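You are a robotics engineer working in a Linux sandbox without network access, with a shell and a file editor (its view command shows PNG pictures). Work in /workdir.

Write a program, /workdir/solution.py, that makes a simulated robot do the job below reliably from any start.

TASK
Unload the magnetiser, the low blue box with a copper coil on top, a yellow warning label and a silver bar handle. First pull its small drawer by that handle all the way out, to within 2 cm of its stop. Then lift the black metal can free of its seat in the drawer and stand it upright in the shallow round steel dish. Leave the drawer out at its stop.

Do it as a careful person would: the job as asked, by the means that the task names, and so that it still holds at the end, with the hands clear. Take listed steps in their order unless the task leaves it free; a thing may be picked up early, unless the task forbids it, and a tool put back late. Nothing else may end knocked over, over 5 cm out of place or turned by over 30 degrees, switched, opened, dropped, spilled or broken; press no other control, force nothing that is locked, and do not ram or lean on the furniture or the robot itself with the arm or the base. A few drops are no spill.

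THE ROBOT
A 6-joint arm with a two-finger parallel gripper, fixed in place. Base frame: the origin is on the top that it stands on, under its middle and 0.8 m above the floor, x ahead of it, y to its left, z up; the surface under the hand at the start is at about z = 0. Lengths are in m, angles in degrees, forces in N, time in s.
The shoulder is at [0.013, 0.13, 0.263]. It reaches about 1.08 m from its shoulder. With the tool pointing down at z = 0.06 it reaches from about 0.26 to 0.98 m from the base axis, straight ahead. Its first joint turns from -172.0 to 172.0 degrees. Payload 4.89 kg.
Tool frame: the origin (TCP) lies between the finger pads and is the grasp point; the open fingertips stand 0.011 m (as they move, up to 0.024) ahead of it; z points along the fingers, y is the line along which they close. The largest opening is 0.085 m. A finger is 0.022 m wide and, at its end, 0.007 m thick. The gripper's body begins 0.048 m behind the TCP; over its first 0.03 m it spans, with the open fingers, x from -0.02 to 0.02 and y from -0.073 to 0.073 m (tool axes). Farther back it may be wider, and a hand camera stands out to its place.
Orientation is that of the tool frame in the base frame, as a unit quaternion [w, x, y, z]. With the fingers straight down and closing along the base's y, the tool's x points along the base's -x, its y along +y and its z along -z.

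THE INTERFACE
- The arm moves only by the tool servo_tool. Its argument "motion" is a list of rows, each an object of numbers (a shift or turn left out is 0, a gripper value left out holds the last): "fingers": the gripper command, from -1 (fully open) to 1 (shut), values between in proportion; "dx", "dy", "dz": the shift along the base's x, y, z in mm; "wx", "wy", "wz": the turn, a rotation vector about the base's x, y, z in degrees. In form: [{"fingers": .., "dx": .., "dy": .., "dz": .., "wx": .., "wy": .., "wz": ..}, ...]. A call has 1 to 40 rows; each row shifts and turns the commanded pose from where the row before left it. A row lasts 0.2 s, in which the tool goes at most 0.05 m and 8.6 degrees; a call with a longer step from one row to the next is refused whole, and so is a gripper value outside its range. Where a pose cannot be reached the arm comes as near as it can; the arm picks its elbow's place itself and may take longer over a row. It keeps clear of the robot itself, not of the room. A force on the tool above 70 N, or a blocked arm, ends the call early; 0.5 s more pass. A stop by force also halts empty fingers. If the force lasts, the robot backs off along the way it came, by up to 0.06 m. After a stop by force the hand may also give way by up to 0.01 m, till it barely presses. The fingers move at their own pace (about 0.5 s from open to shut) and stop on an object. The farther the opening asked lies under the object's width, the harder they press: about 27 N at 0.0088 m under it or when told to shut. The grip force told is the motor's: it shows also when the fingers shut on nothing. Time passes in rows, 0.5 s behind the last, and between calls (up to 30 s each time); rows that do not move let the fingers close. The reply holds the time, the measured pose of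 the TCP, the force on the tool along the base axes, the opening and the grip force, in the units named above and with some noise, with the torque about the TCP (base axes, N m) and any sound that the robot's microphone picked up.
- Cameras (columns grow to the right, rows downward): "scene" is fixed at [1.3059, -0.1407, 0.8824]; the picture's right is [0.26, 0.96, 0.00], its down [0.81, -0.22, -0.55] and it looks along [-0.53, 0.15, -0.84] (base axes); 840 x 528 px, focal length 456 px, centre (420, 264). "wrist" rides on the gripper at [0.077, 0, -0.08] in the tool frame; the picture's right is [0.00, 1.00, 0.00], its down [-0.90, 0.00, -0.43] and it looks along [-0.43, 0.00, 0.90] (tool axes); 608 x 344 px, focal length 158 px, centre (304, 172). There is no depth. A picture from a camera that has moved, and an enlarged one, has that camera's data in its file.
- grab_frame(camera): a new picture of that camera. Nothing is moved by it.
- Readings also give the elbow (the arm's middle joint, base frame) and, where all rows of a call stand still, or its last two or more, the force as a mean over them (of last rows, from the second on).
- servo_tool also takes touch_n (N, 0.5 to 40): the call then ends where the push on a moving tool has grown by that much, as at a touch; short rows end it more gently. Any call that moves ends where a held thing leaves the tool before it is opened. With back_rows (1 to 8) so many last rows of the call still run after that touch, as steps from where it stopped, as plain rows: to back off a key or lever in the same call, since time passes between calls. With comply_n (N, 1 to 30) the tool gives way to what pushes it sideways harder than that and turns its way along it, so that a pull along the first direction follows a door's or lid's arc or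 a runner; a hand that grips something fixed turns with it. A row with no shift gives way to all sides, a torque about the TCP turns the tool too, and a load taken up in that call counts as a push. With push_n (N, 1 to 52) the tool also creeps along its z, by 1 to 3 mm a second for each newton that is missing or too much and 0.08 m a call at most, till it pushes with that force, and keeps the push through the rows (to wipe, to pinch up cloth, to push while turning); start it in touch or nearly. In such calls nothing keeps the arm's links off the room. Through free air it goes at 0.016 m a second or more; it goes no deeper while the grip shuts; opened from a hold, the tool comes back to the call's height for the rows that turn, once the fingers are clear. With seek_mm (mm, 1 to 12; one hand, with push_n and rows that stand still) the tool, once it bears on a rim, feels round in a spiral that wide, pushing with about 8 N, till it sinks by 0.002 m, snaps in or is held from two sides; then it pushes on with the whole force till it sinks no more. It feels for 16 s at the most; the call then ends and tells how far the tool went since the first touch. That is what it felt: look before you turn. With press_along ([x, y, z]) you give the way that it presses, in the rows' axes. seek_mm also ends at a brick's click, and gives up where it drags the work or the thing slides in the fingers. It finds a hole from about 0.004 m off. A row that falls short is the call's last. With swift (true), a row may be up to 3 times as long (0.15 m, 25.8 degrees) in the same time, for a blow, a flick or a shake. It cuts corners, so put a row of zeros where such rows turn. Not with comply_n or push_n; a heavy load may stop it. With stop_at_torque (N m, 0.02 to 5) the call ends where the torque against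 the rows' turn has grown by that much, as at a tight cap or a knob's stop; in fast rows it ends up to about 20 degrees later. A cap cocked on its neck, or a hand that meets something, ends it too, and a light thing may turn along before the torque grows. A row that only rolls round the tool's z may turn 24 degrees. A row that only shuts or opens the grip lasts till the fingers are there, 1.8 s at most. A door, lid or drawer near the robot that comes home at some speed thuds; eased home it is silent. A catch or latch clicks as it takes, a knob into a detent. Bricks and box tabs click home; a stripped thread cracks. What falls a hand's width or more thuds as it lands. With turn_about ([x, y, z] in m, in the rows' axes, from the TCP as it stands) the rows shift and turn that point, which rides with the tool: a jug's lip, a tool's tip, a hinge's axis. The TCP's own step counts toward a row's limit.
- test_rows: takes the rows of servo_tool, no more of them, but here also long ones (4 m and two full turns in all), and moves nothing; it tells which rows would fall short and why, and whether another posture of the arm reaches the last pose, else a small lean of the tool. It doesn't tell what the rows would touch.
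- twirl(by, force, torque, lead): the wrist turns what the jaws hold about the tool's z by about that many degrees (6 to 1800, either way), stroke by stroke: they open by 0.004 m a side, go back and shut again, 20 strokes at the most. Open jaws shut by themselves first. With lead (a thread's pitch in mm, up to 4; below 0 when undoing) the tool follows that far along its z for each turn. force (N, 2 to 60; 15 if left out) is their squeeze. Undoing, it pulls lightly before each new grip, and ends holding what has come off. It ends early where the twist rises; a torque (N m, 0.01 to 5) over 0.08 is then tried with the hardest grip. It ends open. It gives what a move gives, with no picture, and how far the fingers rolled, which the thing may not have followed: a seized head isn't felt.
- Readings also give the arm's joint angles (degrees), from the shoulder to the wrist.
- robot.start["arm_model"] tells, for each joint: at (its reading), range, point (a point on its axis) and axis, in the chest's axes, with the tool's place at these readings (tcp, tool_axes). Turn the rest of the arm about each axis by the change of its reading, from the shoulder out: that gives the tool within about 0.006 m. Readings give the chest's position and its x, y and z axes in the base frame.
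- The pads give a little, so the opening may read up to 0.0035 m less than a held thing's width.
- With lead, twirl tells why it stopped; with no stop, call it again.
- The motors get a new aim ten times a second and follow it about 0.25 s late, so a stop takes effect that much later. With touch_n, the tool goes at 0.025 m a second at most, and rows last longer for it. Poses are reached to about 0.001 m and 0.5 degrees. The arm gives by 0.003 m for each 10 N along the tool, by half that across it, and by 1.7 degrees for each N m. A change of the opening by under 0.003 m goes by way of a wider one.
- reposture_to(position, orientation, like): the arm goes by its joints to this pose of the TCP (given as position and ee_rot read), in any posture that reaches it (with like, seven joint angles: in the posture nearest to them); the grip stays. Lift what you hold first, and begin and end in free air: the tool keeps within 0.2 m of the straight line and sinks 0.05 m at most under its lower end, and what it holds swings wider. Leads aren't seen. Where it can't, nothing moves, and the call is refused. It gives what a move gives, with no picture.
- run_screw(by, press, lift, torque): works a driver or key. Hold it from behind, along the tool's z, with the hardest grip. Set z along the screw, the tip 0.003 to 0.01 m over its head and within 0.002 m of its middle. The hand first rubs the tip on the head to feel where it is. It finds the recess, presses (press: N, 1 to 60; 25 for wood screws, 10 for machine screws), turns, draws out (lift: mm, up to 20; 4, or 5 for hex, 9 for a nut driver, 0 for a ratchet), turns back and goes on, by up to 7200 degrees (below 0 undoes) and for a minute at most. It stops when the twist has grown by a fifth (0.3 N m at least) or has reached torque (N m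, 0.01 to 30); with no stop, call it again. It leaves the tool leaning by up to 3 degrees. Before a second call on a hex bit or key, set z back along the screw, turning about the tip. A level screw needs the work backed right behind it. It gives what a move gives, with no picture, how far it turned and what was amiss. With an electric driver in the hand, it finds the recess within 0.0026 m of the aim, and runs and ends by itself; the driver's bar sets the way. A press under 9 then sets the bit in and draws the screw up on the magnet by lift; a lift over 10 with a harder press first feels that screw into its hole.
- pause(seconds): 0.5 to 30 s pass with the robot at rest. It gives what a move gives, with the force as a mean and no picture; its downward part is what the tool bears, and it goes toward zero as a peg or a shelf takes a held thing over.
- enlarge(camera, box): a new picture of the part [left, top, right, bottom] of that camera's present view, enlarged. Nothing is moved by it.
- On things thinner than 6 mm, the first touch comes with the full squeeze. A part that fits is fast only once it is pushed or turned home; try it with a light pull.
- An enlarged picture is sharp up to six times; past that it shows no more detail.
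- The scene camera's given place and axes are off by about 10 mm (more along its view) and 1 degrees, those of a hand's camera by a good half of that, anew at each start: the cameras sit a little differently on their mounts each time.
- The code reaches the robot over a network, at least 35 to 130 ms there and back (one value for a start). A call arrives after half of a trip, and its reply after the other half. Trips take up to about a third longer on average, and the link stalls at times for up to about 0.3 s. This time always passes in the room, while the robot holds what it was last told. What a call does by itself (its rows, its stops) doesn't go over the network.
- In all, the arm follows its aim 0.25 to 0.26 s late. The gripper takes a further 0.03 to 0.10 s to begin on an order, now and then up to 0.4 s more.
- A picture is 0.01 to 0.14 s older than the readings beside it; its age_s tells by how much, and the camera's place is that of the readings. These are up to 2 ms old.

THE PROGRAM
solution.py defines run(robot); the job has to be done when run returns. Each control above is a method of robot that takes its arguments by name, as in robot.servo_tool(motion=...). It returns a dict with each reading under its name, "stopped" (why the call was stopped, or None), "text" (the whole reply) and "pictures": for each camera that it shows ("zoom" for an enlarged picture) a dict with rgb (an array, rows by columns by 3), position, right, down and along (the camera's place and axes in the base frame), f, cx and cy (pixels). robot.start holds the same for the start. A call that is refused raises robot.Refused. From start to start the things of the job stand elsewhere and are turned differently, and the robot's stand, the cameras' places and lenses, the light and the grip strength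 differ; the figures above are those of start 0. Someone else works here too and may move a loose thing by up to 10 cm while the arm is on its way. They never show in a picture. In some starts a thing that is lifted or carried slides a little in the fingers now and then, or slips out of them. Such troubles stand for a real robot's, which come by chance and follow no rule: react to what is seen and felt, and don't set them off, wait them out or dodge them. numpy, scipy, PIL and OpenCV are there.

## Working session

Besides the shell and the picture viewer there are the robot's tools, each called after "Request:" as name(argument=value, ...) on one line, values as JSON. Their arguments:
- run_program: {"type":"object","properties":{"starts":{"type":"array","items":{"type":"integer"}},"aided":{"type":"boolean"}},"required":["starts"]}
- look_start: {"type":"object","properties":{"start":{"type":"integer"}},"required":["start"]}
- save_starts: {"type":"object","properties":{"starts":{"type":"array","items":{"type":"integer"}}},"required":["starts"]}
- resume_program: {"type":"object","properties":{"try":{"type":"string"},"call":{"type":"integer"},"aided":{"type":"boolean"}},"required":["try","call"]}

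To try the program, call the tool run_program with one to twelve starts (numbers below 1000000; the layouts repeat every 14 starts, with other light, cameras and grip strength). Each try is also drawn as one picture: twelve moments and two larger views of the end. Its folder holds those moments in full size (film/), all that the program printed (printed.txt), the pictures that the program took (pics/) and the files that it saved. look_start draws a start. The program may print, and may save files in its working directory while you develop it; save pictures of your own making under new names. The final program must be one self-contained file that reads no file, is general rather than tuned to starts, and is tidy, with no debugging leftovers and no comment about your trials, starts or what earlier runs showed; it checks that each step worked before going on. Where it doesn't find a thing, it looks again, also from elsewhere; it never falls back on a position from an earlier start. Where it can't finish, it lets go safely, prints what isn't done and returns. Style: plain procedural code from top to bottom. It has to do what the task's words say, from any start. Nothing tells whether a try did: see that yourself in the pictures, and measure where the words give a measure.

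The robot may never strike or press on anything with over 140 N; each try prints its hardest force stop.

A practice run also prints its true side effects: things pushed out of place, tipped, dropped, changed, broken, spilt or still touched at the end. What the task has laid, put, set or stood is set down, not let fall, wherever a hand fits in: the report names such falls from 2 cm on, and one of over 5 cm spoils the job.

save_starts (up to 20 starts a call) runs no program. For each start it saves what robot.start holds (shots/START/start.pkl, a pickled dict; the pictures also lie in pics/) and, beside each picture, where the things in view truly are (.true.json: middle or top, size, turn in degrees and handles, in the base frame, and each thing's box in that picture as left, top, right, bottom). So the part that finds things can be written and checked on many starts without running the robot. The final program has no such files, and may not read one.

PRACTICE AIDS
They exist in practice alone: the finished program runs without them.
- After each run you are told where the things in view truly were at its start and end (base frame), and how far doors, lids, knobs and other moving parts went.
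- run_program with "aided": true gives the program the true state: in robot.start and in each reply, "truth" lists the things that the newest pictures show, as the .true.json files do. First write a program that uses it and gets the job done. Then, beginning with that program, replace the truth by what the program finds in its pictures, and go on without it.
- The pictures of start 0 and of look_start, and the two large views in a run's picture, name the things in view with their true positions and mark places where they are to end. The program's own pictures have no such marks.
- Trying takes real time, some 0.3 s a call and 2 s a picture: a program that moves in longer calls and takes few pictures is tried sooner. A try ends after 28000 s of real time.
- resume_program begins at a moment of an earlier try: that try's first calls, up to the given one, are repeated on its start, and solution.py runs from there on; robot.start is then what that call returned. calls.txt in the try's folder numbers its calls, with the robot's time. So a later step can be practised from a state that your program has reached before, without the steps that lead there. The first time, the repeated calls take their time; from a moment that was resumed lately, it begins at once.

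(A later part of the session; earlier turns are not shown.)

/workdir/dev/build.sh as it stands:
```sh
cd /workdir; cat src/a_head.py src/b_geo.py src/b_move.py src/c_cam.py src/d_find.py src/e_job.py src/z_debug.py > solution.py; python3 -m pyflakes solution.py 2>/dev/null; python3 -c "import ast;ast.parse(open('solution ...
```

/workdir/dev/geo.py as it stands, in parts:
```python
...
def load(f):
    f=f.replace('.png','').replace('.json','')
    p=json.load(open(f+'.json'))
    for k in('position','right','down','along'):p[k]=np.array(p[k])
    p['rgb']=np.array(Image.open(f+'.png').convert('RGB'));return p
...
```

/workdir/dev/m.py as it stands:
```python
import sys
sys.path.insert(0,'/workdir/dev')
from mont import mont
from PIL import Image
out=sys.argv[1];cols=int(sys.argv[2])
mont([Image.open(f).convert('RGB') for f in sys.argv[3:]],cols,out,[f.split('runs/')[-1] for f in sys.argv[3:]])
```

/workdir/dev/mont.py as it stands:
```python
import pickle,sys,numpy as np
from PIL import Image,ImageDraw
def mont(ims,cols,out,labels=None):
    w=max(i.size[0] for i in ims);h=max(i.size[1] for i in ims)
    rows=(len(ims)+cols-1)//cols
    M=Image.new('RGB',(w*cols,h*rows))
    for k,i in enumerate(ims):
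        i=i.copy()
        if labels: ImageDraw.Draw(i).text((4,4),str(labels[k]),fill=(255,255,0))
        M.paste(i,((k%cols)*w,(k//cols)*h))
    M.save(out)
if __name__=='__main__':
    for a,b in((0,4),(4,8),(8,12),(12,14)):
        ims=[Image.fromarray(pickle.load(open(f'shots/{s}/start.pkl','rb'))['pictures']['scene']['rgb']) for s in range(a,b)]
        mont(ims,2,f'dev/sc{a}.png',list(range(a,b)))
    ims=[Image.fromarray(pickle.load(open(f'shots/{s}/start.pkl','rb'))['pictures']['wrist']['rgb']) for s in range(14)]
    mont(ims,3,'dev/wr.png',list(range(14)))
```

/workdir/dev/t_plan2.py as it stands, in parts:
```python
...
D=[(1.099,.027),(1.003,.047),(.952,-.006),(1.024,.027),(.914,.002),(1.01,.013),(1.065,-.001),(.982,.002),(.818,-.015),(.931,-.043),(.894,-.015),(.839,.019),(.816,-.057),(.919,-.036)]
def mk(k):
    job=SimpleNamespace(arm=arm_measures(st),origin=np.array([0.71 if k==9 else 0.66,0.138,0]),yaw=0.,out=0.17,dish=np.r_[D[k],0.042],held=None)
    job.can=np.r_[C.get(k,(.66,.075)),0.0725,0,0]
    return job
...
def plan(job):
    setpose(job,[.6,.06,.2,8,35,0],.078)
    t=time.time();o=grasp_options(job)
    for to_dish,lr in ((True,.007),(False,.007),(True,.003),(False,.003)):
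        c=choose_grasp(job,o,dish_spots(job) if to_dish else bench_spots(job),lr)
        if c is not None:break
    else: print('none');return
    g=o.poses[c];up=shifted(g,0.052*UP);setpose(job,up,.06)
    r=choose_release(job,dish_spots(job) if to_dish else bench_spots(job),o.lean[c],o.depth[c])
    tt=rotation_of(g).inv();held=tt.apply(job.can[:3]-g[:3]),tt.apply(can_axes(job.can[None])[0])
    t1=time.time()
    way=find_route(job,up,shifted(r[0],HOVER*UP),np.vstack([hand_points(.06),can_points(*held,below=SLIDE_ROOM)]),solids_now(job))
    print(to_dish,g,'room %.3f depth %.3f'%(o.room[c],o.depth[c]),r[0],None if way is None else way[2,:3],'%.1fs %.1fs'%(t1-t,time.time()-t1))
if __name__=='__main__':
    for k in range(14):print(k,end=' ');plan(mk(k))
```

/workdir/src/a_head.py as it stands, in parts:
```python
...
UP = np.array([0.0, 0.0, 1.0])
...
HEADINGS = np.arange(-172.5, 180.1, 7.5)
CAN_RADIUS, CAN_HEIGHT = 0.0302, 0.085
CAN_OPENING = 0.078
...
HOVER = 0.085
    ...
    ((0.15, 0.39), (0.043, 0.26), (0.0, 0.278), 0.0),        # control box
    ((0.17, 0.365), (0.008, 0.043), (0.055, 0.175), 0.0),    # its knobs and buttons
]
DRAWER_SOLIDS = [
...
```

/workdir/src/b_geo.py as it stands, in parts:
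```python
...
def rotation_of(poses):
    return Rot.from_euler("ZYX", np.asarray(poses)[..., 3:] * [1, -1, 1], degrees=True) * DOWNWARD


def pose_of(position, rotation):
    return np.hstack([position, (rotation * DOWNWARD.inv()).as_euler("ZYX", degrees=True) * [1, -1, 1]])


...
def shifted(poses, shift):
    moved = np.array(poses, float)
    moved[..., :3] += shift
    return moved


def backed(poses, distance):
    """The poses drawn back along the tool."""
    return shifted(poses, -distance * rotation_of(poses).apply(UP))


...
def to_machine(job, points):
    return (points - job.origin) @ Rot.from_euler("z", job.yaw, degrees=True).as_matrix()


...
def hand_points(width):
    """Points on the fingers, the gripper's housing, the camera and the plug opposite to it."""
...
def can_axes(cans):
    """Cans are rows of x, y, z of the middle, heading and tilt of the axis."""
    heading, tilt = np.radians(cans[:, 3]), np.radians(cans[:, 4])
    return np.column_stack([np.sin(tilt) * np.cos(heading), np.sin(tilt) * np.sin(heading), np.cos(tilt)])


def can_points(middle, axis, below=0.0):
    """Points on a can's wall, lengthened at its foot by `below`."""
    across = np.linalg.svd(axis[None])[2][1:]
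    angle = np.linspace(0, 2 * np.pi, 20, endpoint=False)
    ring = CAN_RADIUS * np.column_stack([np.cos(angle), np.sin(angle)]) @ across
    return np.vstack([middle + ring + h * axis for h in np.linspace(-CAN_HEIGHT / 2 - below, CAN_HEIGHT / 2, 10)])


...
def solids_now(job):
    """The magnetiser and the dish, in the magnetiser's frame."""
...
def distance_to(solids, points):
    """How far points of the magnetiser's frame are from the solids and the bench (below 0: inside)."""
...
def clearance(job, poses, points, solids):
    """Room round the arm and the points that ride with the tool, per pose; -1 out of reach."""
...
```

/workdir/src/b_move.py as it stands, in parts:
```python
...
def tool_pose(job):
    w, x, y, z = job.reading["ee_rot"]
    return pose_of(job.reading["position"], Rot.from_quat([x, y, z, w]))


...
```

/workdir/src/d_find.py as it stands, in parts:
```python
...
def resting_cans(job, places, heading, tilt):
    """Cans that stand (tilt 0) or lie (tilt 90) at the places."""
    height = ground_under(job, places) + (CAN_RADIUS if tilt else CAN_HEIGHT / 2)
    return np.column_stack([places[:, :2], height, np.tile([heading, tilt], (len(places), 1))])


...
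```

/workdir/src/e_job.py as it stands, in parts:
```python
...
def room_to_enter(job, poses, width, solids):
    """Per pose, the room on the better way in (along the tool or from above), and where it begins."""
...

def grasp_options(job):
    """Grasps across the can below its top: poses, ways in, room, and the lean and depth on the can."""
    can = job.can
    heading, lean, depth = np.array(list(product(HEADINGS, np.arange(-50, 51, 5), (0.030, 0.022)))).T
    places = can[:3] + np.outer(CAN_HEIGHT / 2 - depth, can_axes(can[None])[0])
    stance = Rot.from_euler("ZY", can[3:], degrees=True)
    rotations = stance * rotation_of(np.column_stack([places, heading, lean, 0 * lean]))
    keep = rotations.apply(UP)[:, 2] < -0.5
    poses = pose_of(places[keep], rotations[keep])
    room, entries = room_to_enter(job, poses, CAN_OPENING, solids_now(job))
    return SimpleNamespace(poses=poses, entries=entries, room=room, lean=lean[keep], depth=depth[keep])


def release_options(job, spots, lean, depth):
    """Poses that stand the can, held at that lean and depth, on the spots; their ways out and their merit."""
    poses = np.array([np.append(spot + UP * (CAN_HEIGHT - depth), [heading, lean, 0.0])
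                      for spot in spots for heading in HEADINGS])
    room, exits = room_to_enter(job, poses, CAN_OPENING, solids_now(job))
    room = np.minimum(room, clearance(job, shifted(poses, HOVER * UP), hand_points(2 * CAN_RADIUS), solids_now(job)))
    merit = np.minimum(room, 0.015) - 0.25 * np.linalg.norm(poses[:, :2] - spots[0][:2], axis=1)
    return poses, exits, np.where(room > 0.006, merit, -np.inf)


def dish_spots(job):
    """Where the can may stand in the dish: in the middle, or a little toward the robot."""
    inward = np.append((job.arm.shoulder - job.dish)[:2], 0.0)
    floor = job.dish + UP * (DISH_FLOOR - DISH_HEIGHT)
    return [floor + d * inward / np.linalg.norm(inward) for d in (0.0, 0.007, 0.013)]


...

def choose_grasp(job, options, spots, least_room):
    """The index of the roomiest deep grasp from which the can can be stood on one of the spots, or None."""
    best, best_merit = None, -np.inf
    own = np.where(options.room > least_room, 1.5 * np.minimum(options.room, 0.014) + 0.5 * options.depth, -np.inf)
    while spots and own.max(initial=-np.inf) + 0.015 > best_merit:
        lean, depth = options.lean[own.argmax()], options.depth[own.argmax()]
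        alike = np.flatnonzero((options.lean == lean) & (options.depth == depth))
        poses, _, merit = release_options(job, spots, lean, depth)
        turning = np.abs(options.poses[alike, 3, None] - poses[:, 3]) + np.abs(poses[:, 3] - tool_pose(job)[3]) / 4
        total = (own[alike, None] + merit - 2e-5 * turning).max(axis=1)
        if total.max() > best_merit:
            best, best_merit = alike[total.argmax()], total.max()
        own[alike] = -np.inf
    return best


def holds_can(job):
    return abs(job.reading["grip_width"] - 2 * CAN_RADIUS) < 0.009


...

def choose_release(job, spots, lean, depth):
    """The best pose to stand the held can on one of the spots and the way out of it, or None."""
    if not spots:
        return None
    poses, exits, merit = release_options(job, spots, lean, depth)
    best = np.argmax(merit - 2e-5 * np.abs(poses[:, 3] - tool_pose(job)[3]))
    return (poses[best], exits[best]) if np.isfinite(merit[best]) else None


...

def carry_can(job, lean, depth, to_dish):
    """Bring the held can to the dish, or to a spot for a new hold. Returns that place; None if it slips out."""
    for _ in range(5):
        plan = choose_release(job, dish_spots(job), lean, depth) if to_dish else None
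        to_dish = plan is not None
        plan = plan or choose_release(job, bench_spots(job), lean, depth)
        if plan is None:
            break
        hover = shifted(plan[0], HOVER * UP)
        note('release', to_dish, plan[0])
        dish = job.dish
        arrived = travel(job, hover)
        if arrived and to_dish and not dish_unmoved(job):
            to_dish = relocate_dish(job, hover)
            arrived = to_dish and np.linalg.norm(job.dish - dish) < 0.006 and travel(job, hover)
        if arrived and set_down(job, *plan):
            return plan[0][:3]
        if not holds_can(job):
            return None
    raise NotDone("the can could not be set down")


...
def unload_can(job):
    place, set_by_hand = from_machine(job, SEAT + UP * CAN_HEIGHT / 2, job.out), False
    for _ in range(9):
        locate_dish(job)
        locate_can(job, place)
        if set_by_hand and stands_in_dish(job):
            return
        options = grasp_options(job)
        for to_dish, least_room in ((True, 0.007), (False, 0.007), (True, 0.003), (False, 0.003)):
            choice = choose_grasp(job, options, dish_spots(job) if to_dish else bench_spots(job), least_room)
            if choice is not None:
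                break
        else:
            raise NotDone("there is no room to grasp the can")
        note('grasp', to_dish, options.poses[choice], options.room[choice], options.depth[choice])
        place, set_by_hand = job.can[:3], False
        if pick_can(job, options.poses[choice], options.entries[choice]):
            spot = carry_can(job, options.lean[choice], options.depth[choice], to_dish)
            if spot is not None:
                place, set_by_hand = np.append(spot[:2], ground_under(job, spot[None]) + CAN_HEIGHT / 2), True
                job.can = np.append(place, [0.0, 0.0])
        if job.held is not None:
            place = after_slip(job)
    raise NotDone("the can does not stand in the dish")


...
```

```bash
cd /workdir; for s in 1 2 4 7 10 13; do echo == $s; sed -n '/SLIP/,$p' runs/011_start$s/notes.txt | grep -v route | sed -E 's/ +/ /g;s/array//g' | cut -c1-210; done; python3 dev/m.py dev/a.png 3 $(for s in 1 2 4 7 10 13; do ls runs/011_start$s/pics/*zoom.png | tail -2; done); python3 - <<'E'
import pickle,glob
k,a,c=pickle.load(open(sorted(glob.glob('runs/011_start1/cams*'))[-1],'rb'));print([x for x in k['reading']['truth'] if 'can' in x['name']])
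E
```

```text
== 1
94.5 SLIP [ 0.7814 0.0629 0.1844 -119.8591 -14.8399 -0.1732] dev drop [([0.851, 0.03, 0.03], 90, 61.0)]
107.5 dish [1.0015 0.0455 0.0415] 0.7678 [([0.851, 0.03, 0.03], 90, 61.0)]
110.3 can1 [ 0.85 0.0295 0.0297 150.625 90. ] 0.7484 [([0.851, 0.03, 0.03], 90, 61.0)]
114.8 views (([0.8402, 0.0391, 0.042 , 0. , 0. ]), 0.27229617131039285) (([ 0.8507, 0.0296, 0.0293, 330.625 , 90.625 ]), 0.7480659835698745) [([0.851, 0.03, 0.03], 90, 61.0)]
114.8 can2 [ 0.8507 0.0296 0.0293 330.625 90.625 ] 0.7481 3 [([0.851, 0.03, 0.03], 90, 61.0)]
== 2
92.7 SLIP [ 0.8685 0.0163 0.1721 -52.9267 -4.9747 -0.0425] dev drop [([0.789, 0.032, 0.03], 90, 75.0)]
103.7 dish [ 0.9515 -0.006 0.0421] 0.9673 [([0.789, 0.032, 0.03], 90, 75.0)]
106.1 can1 [ 0.79 0.0315 0.0303 166.25 90. ] 0.4021 [([0.789, 0.032, 0.03], 90, 75.0)]
110.4 views (([0.7801, 0.032 , 0.0426, 0. , 0. ]), 0.2897579684326698) (([ 0.7905, 0.0315, 0.0298, 165.625 , 86.875 ]), 0.5708547465522251) [([0.789, 0.032, 0.03], 90, 75.0)]
110.4 can2 [ 0.7905 0.0315 0.0298 165.625 86.875 ] 0.5709 3 [([0.789, 0.032, 0.03], 90, 75.0)]
== 4
91.2 SLIP [ 0.7512 0.059 0.1854 -67.0309 -24.9118 0.4025] dev drop [([0.815, 0.09, 0.03], 90, 90.0)]
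103.2 dish [ 0.931 -0.005 0.042] 0.9768 [([0.815, 0.09, 0.03], 90, 90.0)]
106.4 can1 [ 0.815 0.0885 0.0302 -0.625 90. ] 0.5976 [([0.815, 0.09, 0.03], 90, 90.0)]
111.1 views (([0.8017, 0.0896, 0.0425, 0. , 0. ]), 0.39424618611396856) (([ 0.813 , 0.0878, 0.0334, 358.125 , 83.75 ]), 0.5857505493044748) [([0.815, 0.09, 0.03], 90, 90.0)]
111.1 can2 [ 0.813 0.0878 0.0334 358.125 83.75 ] 0.5858 3 [([0.815, 0.09, 0.03], 90, 90.0)]
== 7
92.4 SLIP [ 0.7497 0.0542 0.1828 -104.9231 -15.2396 -0.0292] dev drop [([0.811, 0.052, 0.03], 90, 86.0)]
105.1 dish [0.982 0.0035 0.0418] 0.9786 [([0.811, 0.052, 0.03], 90, 86.0)]
108.0 can1 [ 0.8105 0.0525 0.03 -1.875 90. ] 0.702 [([0.811, 0.052, 0.03], 90, 86.0)]
112.3 views (([0.7972, 0.0547, 0.0423, 0. , 0. ]), 0.4576829207531004) (([ 0.8098, 0.0535, 0.034 , 175. , 83.75 ]), 0.6421141778984097) [([0.811, 0.052, 0.03], 90, 86.0)]
112.3 can2 [ 0.8098 0.0535 0.034 175. 83.75 ] 0.6421 3 [([0.811, 0.052, 0.03], 90, 86.0)]
== 10
95.8 SLIP [ 0.8525 0.0039 0.1846 -44.9704 -15.0037 -0.1157] dev drop [([0.907, -0.012, 0.044], 90, -123.0)]
106.9 dish [ 0.8925 -0.011 0.0423] 0.9552 [([0.907, -0.012, 0.044], 90, -123.0)]
109.2 can1 [ 0.8695 0.031 0.0305 54.375 90. ] 0.3448 [([0.907, -0.012, 0.044], 90, -123.0)]
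115.3 views (([0.897 , 0.0002, 0.0568, 0. , 0. ]), 0.27913088709754724) (([ 0.8694, 0.0252, 0.0229, 301.25 , 53.75 ]), 0.3860599429856623) [([0.907, -0.012, 0.044], 90, -123.0)]
115.3 can2 [ 0.8694 0.0252 0.0229 301.25 53.75 ] 0.3861 3 [([0.907, -0.012, 0.044], 90, -123.0)]
120.5 can1 [ 0.903 -0.012 0.0445 146.875 90. ] 0.7971 [([0.907, -0.012, 0.044], 90, -123.0)]
128.1 views (([0.8932, 0.001 , 0.0568, 0. , 0. ]), 0.2736018806314879) (([ 0.904 , -0.0115, 0.0435, 327.5 , 90.625 ]), 0.782305236865787) [([0.907, -0.012, 0.044], 90, -123.0)]
128.1 can2 [ 0.904 -0.0115 0.0435 327.5 90.625 ] 0.7823 3 [([0.907, -0.012, 0.044], 90, -123.0)]
== 13
91.1 SLIP [ 0.747 0.0371 0.1826 -52.5304 -15.1068 0.2346] dev drop [([0.815, 0.074, 0.03], 90, 92.0)]
102.3 dish [ 0.9195 -0.036 0.0416] 0.9483 [([0.815, 0.074, 0.03], 90, 92.0)]
105.3 can1 [ 0.815 0.0775 0.0298 -5. 90. ] 0.5307 [([0.815, 0.074, 0.03], 90, 92.0)]
109.6 views (([0.8002, 0.0749, 0.0421, 0. , 0. ]), 0.32565613049454656) (([ 0.8092, 0.075 , 0.0396, 179.375 , 78.75 ]), 0.5232885668871633) [([0.815, 0.074, 0.03], 90, 92.0)]
109.6 can2 [ 0.8092 0.075 0.0396 179.375 78.75 ] 0.5233 3 [([0.815, 0.074, 0.03], 90, 92.0)]
109.6 grasp True [ 0.7891 0.0752 0.0436 -11.421 27.3553 16.6071] 0.0033 0.022 [([0.815, 0.074, 0.03], 90, 92.0)]
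115.8 recheck 0.6052 [ 0.814 0.0805 0.0298 1.25 90. ] 0.5281 [([0.815, 0.074, 0.03], 90, 92.0)]
123.4 grip True 0.0588 [([0.816, 0.077, 0.03], 90, 87.0)]
126.8 lifted True 0.0588 [0.1, -0.18, -4.26] [([0.816, 0.078, 0.08], 90, 88.0)]
126.8 release True [ 0.9195 -0.036 0.0766 -90. -50. 0. ] [([0.816, 0.078, 0.08], 90, 88.0)]
128.8 SLIP [ 0.7996 0.067 0.1623 -17.6207 21.9375 15.8609] stopped in row 7: the held thing left the tool; the commanded pose is now the measured one [([0.78, 0.094, 0.03], 90, -91.0)]
139.1 dish [ 0.9195 -0.036 0.0416] 0.9503 [([0.78, 0.094, 0.03], 90, -91.0)]
141.7 can1 [ 0.781 0.094 0.0298 -1.25 90. ] 0.7195 [([0.78, 0.094, 0.03], 90, -91.0)]
147.1 views (([0.766 , 0.0951, 0.0421, 0. , 0. ]), 0.3689927570117785) (([ 0.7821, 0.094 , 0.0288, -1.25 , 89.375 ]), 0.6089216906223935) [([0.78, 0.094, 0.03], 90, -91.0)]
147.1 can2 [ 0.7821 0.094 0.0288 -1.25 89.375 ] 0.6089 3 [([0.78, 0.094, 0.03], 90, -91.0)]
[{'name': 'magnet can', 'centre': [0.851, 0.03, 0.03], 'size': [0.062, 0.059, 0.085], 'yaw': 61.0, 'tilt': 90, 'foot_top_z': [-0.013, 0.072]}]
```

View /workdir/dev/a.png

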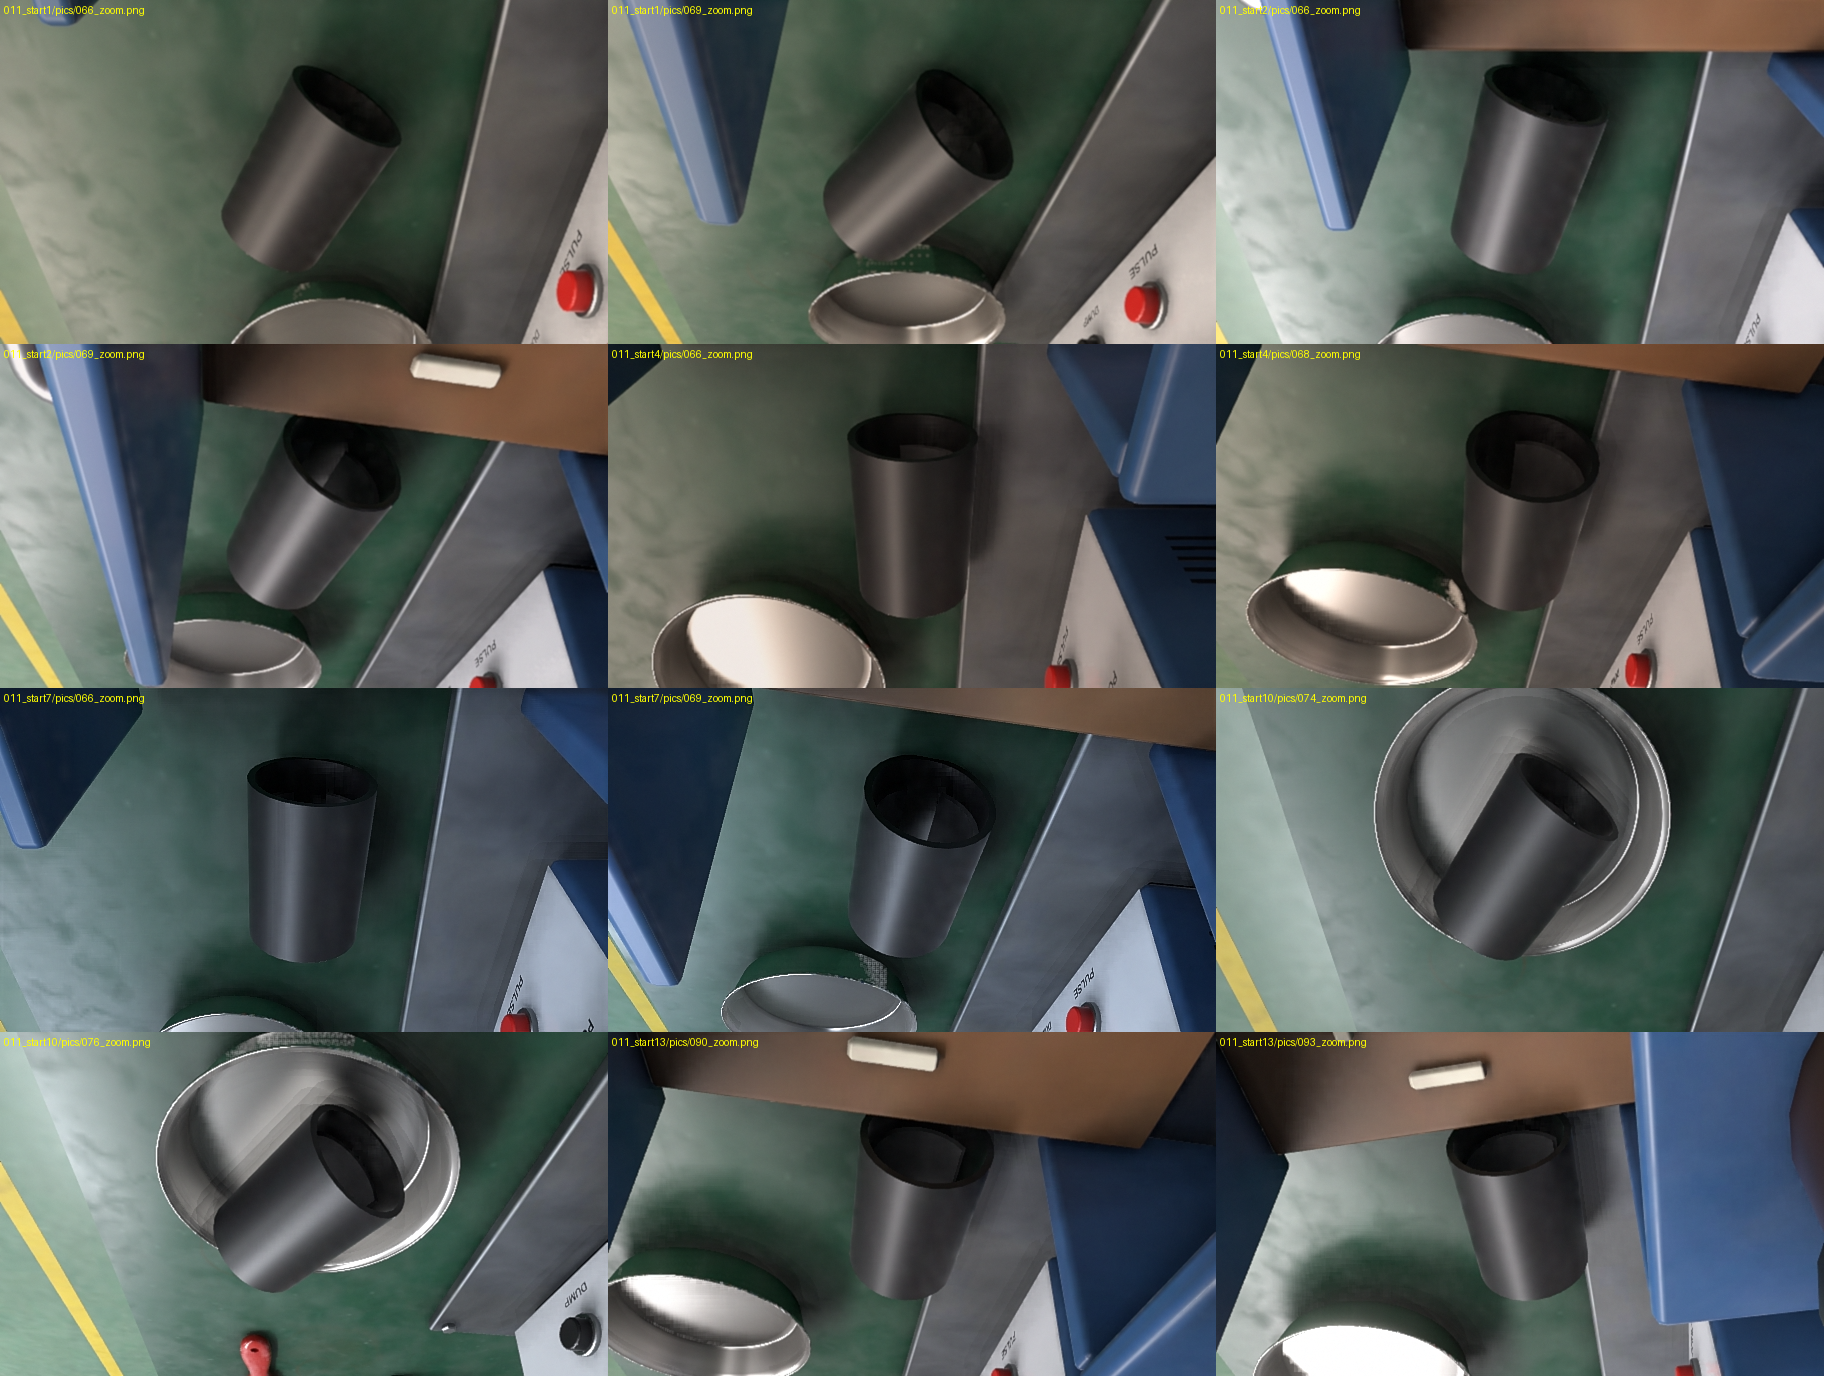

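```bash
cd /workdir; python3 - <<'E'
def sub(f,a,b):
    s=open(f).read(); assert s.count(a)==1,(f,a,s.count(a)); open(f,'w').write(s.replace(a,b))
s=open('src/e_job.py').read()
a=s.index('def grasp_options');b=s.index('def dish_spots')
s=s[:a]+'''def holding_poses(foot, headings, holds):
    """Poses that hold a can standing on `foot`. A hold is the tool's lean, the depth of the grasp
    below the can's top, and how far the tool stays short of the can's axis."""
    lean, depth, short = np.transpose(holds)
    return backed(np.column_stack([foot + np.outer(CAN_HEIGHT - depth, UP), headings, lean, 0 * lean]), short)


def grasp_options(job):
    """Grasps across the can near its top (if it is toppled, either end): poses, ways in, room and holds."""
    toppled = job.can[4] > 0
    choices = np.array(list(product(HEADINGS, range(-75, 76, 5), (0.030, 0.022), (0.0, 0.007) if toppled else [0.0])))
    upright = holding_poses(-UP * CAN_HEIGHT / 2, choices[:, 0], choices[:, 1:])
    poses, holds = [], []
    for flip in (0, 180) if toppled else [0]:
        stance = Rot.from_euler("ZY", job.can[3:] + [0, flip], degrees=True)
        rotations = stance * rotation_of(upright)
        keep = (rotations.apply(UP)[:, 2] < -0.6) & (np.abs(rotations.apply([0, 1, 0])[:, 2]) < 0.6)
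        poses.append(pose_of(job.can[:3] + stance.apply(upright[keep, :3]), rotations[keep]))
        holds.append(choices[keep, 1:])
    room, entries = room_to_enter(job, np.vstack(poses), CAN_OPENING, solids_now(job))
    return SimpleNamespace(poses=np.vstack(poses), entries=entries, room=room, holds=np.vstack(holds))


def release_options(job, spots, hold):
    """Poses that stand the can on the spots with that hold, their ways out and their merit."""
    poses = np.vstack([holding_poses(spot, HEADINGS, np.tile(hold, (len(HEADINGS), 1))) for spot in spots])
    room, exits = room_to_enter(job, poses, CAN_OPENING, solids_now(job))
    room = np.minimum(room, clearance(job, shifted(poses, HOVER * UP), hand_points(2 * CAN_RADIUS), solids_now(job)))
    off_first = np.repeat(np.linalg.norm(np.array(spots) - spots[0], axis=1), len(HEADINGS))
    return poses, exits, np.where(room > 0.006, np.minimum(room, 0.015) - 0.25 * off_first, -np.inf)


'''+s[b:]
a=s.index('def choose_grasp');b=s.index('def holds_can')
s=s[:a]+'''def choose_grasp(job, options, spots, least_room):
    """The index of the roomiest deep grasp from which the can can be stood on one of the spots, or None."""
    best, best_merit = None, -np.inf
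    own = 1.5 * np.minimum(options.room, 0.014) + options.holds[:, 1:] @ [0.5, -0.5]
    own[options.room < least_room] = -np.inf
    while spots and own.max(initial=-np.inf) + 0.015 > best_merit:
        hold = options.holds[own.argmax()]
        alike = np.flatnonzero((options.holds == hold).all(axis=1))
        poses, _, merit = release_options(job, spots, hold)
        turning = np.abs(options.poses[alike, 3, None] - poses[:, 3]) + np.abs(poses[:, 3] - tool_pose(job)[3]) / 4
        total = (own[alike, None] + merit - 2e-5 * turning).max(axis=1)
        if total.max() > best_merit:
            best, best_merit = alike[total.argmax()], total.max()
        own[alike] = -np.inf
    return best


'''+s[b:]
s=s.replace('def choose_release(job, spots, lean, depth)','def choose_release(job, spots, hold)').replace('release_options(job, spots, lean, depth)','release_options(job, spots, hold)')
s=s.replace('def carry_can(job, lean, depth, to_dish)','def carry_can(job, hold, to_dish)').replace('(job), lean, depth)','(job), hold)')
s=s.replace('options.lean[choice], options.depth[choice], to_dish','options.holds[choice], to_dish').replace('options.depth[choice]','options.holds[choice]')
open('src/e_job.py','w').write(s)
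sub('src/a_head.py','''    ((0.17, 0.365), (0.008, 0.043), (0.055, 0.175), 0.0),    # its knobs and buttons
''','''    ((0.17, 0.365), (0.008, 0.043), (0.128, 0.175), 0.0),    # its knobs
    ((0.215, 0.325), (0.022, 0.043), (0.058, 0.09), 0.0),    # its buttons
''')
s=open('dev/t_plan2.py').read()
s=s.replace("o.lean[c],o.depth[c])","o.holds[c])").replace("'room %.3f depth %.3f'%(o.room[c],o.depth[c])","'room %.3f'%o.room[c],o.holds[c]")
open('dev/t_plan2.py','w').write(s)
E
bash dev/build.sh; nproc
cat > dev/t_lie.py <<'E'
import sys;sys.path.insert(0,'dev')
from t_plan2 import *
import t_plan2,io,contextlib
from multiprocessing import Pool
def case(seed):
    rng=np.random.default_rng(seed)
    for _ in range(1000):
        k=rng.integers(14);job=mk(k)
        p=np.array([[rng.uniform(0.62,D[k][0]+0.03),rng.uniform(-0.08,0.11),0.]])
        if seed%5==0:p[0,:2]=np.array(D[k])+rng.uniform(-.025,.025,2)
        c=resting_cans(job,p,rng.uniform(0,180),90)[0]
        pts=to_machine(job,can_points(c[:3],can_axes(c[None])[0]))
        if distance_to(solids_now(job),pts).min()>-0.001:break
    job.can=c
    b=io.StringIO()
    with contextlib.redirect_stdout(b):
        print(seed,k,c[:4],end=' ');plan(job)
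        if 'none' in b.getvalue():print('   best room',grasp_options(job).room.max().round(4))
    return b.getvalue().replace('\n',' ')
if __name__=='__main__':
    import re
    for l in Pool().map(case,range(int(sys.argv[1]))):print(re.sub(' +',' ',l))
E
OMP_NUM_THREADS=1 timeout 560 python3 dev/t_lie.py 40
```

```text
2multiprocessing.pool.RemoteTraceback: 
"""
Traceback (most recent call last):
  File "/workdir/dev/t_lie.py", line 17, in case
    print(seed,k,c[:4],end=' ');plan(job)
                                ~~~~^^^^^
  File "/workdir/dev/t_plan2.py", line 17, in plan
    t=time.time();o=grasp_options(job)
                    ~~~~~~~~~~~~~^^^^^
  File "<string>", line 776, in grasp_options
  File "<string>", line 769, in holding_poses
  File "<string>", line 81, in backed
ValueError: operands could not be broadcast together with shapes (5952,) (5952,3) 
"""

The above exception was the direct cause of the following exception:

Traceback (most recent call last):
  File "/workdir/dev/t_lie.py", line 22, in <module>
    for l in Pool().map(case,range(int(sys.argv[1]))):print(re.sub(' +',' ',l))
             ~~~~~~~~~~^^^^^^^^^^^^^^^^^^^^^^^^^^^^^^
ValueError: operands could not be broadcast together with shapes (5952,) (5952,3) 
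```

```bash
cd /workdir; sed -i 's/0 \* lean\]), short)$/0 * lean]), short[:, None])/' src/e_job.py; bash dev/build.sh; time OMP_NUM_THREADS=1 timeout 560 python3 dev/t_lie.py 40
```

```text
0 9 [ 0.94 -0.049 0.044 24.317] True [ 0.926 -0.053 0.051 29.699 19.291 -15.915] room 0.007 [-70. 0.03 0.007] [ 0.93 -0.05 0.071 -97.5 -70. -0. ] None 1.0s 0.3s 
1 3 [ 0.859 -0.075 0.03 135.632] True [ 0.85 -0.066 0.03 -44.368 20. 0. ] room 0.014 [-70. 0.03 0. ] [ 1.024 0.027 0.069 -127.5 -70. -0. ] [ 0.937 -0.02 0.184] 1.5s 0.1s 
2 11 [ 0.694 0.075 0.06 16.545] True [ 0.682 0.071 0.06 16.545 20. 0. ] room 0.008 [-70. 0.03 0. ] [ 0.839 0.019 0.069 -75. -70. -0. ] [0.773 0.082 0.154] 1.3s 0.2s 
3 11 [ 0.679 0.072 0.06 104.789] none best room 0.0042 
4 2 [ 0.793 0.002 0.03 142.01 ] True [ 0.803 -0.006 0.03 -37.99 -30. -0. ] room 0.013 [60. 0.03 0. ] [ 0.952 -0.006 0.069 52.5 60. 0. ] [ 0.877 -0.006 0.154] 1.5s 0.0s 
5 2 [ 0.964 0.003 0.044 123.157] True [ 0.954 0.014 0.051 -62.225 19.291 15.915] room 0.005 [-70. 0.03 0.007] [ 0.951 -0.013 0.071 -97.5 -70. -0. ] [0.953 0.001 0.156] 1.1s 0.0s 
6 6 [ 0.783 -0.01 0.03 67.409] True [ 0.79 0.005 0.036 71.719 -29.717 8.644] room 0.012 [60. 0.03 0.007] [ 1.061 -0.006 0.073 52.5 60. 0. ] [ 0.926 -0.001 0.188] 1.2s 0.6s 
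7 8 [0.688 0.086 0.06 0.948] True [ 0.674 0.084 0.067 -4.434 19.291 15.915] room 0.007 [-70. 0.03 0.007] [ 0.82 -0.021 0.071 -75. -70. -0. ] [0.82 0.084 0.156] 1.2s 0.6s 
8 0 [ 0.854 0.057 0.03 156.064] True [ 0.866 0.052 0.03 -23.936 -25. -0. ] room 0.014 [65. 0.03 0. ] [ 1.099 0.027 0.069 -7.5 65. 0. ] [0.982 0.039 0.154] 1.1s 0.0s 
9 12 [ 0.635 -0.079 0.03 149.512] none best room -0.0041 
10 8 [ 0.809 -0.026 0.044 109.056] True [ 0.815 -0.039 0.051 105.089 14.478 15.504] room 0.006 [-75. 0.03 0.007] [ 0.819 -0.022 0.071 -82.5 -75. -0. ] None 1.5s 0.3s 
11 1 [0.826 0.034 0.03 5.164] True [ 0.814 0.033 0.03 5.164 20. 0. ] room 0.014 [-70. 0.03 0. ] [ 1.003 0.047 0.069 -127.5 -70. -0. ] [0.908 0.04 0.154] 1.4s 0.0s 
12 9 [0.926 0.083 0.03 0.509] none best room 0.0021 
13 12 [ 0.813 0.074 0.03 47.06 ] True [ 0.805 0.065 0.03 -129.457 -24.772 8.265] room 0.006 [65. 0.03 0. ] [ 0.816 -0.057 0.069 67.5 65. 0. ] [0.845 0.007 0.184] 1.2s 1.4s 
14 1 [ 0.813 0.029 0.03 134.338] True [ 0.822 0.02 0.03 -45.662 -30. -0. ] room 0.013 [60. 0.03 0. ] [ 1.003 0.047 0.069 52.5 60. 0. ] [0.912 0.033 0.154] 2.2s 0.0s 
15 10 [ 0.908 -0.019 0.044 175.716] True [ 0.895 -0.018 0.044 -4.284 15. 0. ] room 0.011 [-75. 0.03 0. ] [ 0.894 -0.015 0.069 -90. -75. -0. ] None 0.5s 0.3s 
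16 7 [ 0.789 -0.062 0.03 62.654] True [ 0.798 -0.044 0.03 57.432 -34.657 -9.13 ] room 0.007 [55. 0.022 0. ] [ 0.982 0.002 0.077 60. 55. 0. ] [ 0.89 -0.021 0.192] 1.9s 0.6s 
17 5 [ 0.858 -0.035 0.03 118.566] True [ 0.852 -0.024 0.03 -61.434 20. 0. ] room 0.014 [-70. 0.03 0. ] [ 1.01 0.013 0.069 -127.5 -70. -0. ] [ 0.931 -0.006 0.184] 1.6s 0.3s 
18 10 [ 0.765 -0.057 0.03 56.447] none best room -0.0006 
19 4 [ 0.721 0.094 0.06 167.054] True [ 0.738 0.09 0.065 -4.105 -49.419 11.575] room 0.007 [40. 0.03 0.007] [ 0.91 -0.001 0.074 37.5 40. 0. ] [0.824 0.044 0.159] 1.7s 0.0s 
20 12 [ 0.817 -0.062 0.044 12.895] True [ 0.831 -0.057 0.051 -171.072 14.478 15.504] room 0.009 [-75. 0.03 0.007] [ 0.815 -0.064 0.071 -97.5 -75. -0. ] [ 0.823 -0.06 0.186] 1.0s 0.8s 
21 0 [ 0.844 -0.08 0.03 46.846] True [ 0.853 -0.071 0.03 46.846 -30. 0. ] room 0.013 [60. 0.03 0. ] [ 1.099 0.027 0.069 30. 60. 0. ] [ 0.976 -0.022 0.184] 2.8s 0.5s 
22 11 [ 0.647 0.054 0.06 154.511] True [ 0.636 0.059 0.06 -28.209 19.822 7.975] room 0.008 [-70. 0.03 0. ] [ 0.839 0.019 0.069 -75. -70. -0. ] [0.745 0.078 0.184] 1.5s 1.1s 
23 0 [ 0.947 -0.056 0.03 20.467] True [ 0.935 -0.06 0.03 20.467 25. 0. ] room 0.014 [-65. 0.03 0. ] [ 1.099 0.027 0.069 -150. -65. -0. ] None 1.6s 0.4s 
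24 5 [ 0.79 0.029 0.03 91.152] True [ 0.79 0.042 0.03 -91.568 19.822 7.975] room 0.008 [-70. 0.03 0. ] [ 1.01 0.013 0.069 -127.5 -70. -0. ] [0.9 0.027 0.414] 1.3s 2.8s 
25 12 [ 0.812 -0.063 0.044 24.824] True [ 0.823 -0.058 0.044 -155.176 20. 0. ] room 0.010 [-70. 0.03 0. ] [ 0.816 -0.057 0.069 -105. -70. -0. ] [ 0.82 -0.057 0.154] 1.8s 0.0s 
26 9 [ 0.809 -0.047 0.03 91.182] none best room 0.0023 
27 0 [ 0.78 -0.057 0.03 58.246] False [ 0.77 -0.077 0.036 52.392 13.834 23.211] room 0.004 [-75. 0.022 0.007] [ 0.87 0.021 0.065 -90. -75. -0. ] [ 0.82 -0.028 0.3 ] 0.8s 1.8s 
28 9 [0.922 0.065 0.03 5.796] none best room -0.0029 
29 13 [ 0.787 0.019 0.03 47.737] True [ 0.797 0.03 0.037 47.737 -25. -0. ] room 0.010 [65. 0.03 0.007] [ 0.915 -0.04 0.072 45. 65. 0. ] [ 0.837 -0.036 0.157] 1.0s 0.3s 
30 1 [ 1.008 0.061 0.044 156.164] True [ 0.993 0.066 0.051 -29.217 19.291 15.915] room 0.005 [-70. 0.03 0.007] [ 0.999 0.042 0.071 -127.5 -70. -0. ] None 0.6s 0.3s 
31 7 [ 0.647 0.048 0.06 85.058] none best room 0.0036 
32 5 [ 0.851 -0.002 0.03 27.43 ] True [ 0.862 0.004 0.03 -152.57 20. 0. ] room 0.014 [-70. 0.03 0. ] [ 1.01 0.013 0.069 -127.5 -70. -0. ] [1.01 0.004 0.154] 1.2s 0.2s 
33 6 [ 0.9 -0.012 0.03 136.147] True [ 0.891 -0.003 0.03 -43.853 20. 0. ] room 0.014 [-70. 0.03 0. ] [ 1.058 -0.001 0.069 -127.5 -70. -0. ] [ 0.974 -0.002 0.184] 1.6s 0.1s 
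34 0 [ 0.866 0.07 0.03 158.53 ] True [ 0.878 0.065 0.03 -17.987 -24.772 8.265] room 0.008 [65. 0.03 0. ] [ 1.099 0.027 0.069 -7.5 65. 0. ] [0.989 0.046 0.154] 1.0s 0.0s 
35 10 [ 0.893 -0.026 0.044 52.135] True [ 0.901 -0.016 0.044 -127.865 20. 0. ] room 0.009 [-70. 0.03 0. ] [ 0.894 -0.015 0.069 -135. -70. -0. ] [ 0.897 -0.015 0.154] 1.3s 0.0s 
36 12 [ 0.712 0.045 0.06 168.195] True [ 0.7 0.047 0.06 -7.495 29.717 -8.644] room 0.005 [-60. 0.03 0. ] [ 0.816 -0.057 0.069 -67.5 -60. -0. ] [0.816 0.047 0.154] 1.3s 0.5s 
37 2 [ 0.86 -0.067 0.03 126.504] none best room -0.0012 
38 3 [ 0.728 0.057 0.06 114.231] True [ 0.734 0.045 0.06 103.916 17.229 31.567] room 0.015 [-70. 0.03 0. ] [ 1.024 0.027 0.069 -127.5 -70. -0. ] [0.881 0.076 0.214] 1.1s 1.1s 
39 7 [ 0.847 0.07 0.03 27.193] True [ 0.833 0.063 0.037 -152.807 -25. 0. ] room 0.017 [65. 0.03 0.007] [ 0.978 -0.003 0.072 52.5 65. 0. ] [0.906 0.03 0.157] 1.6s 0.0s 
real	0m37.280s
user	1m1.573s
sys	0m4.475s
```

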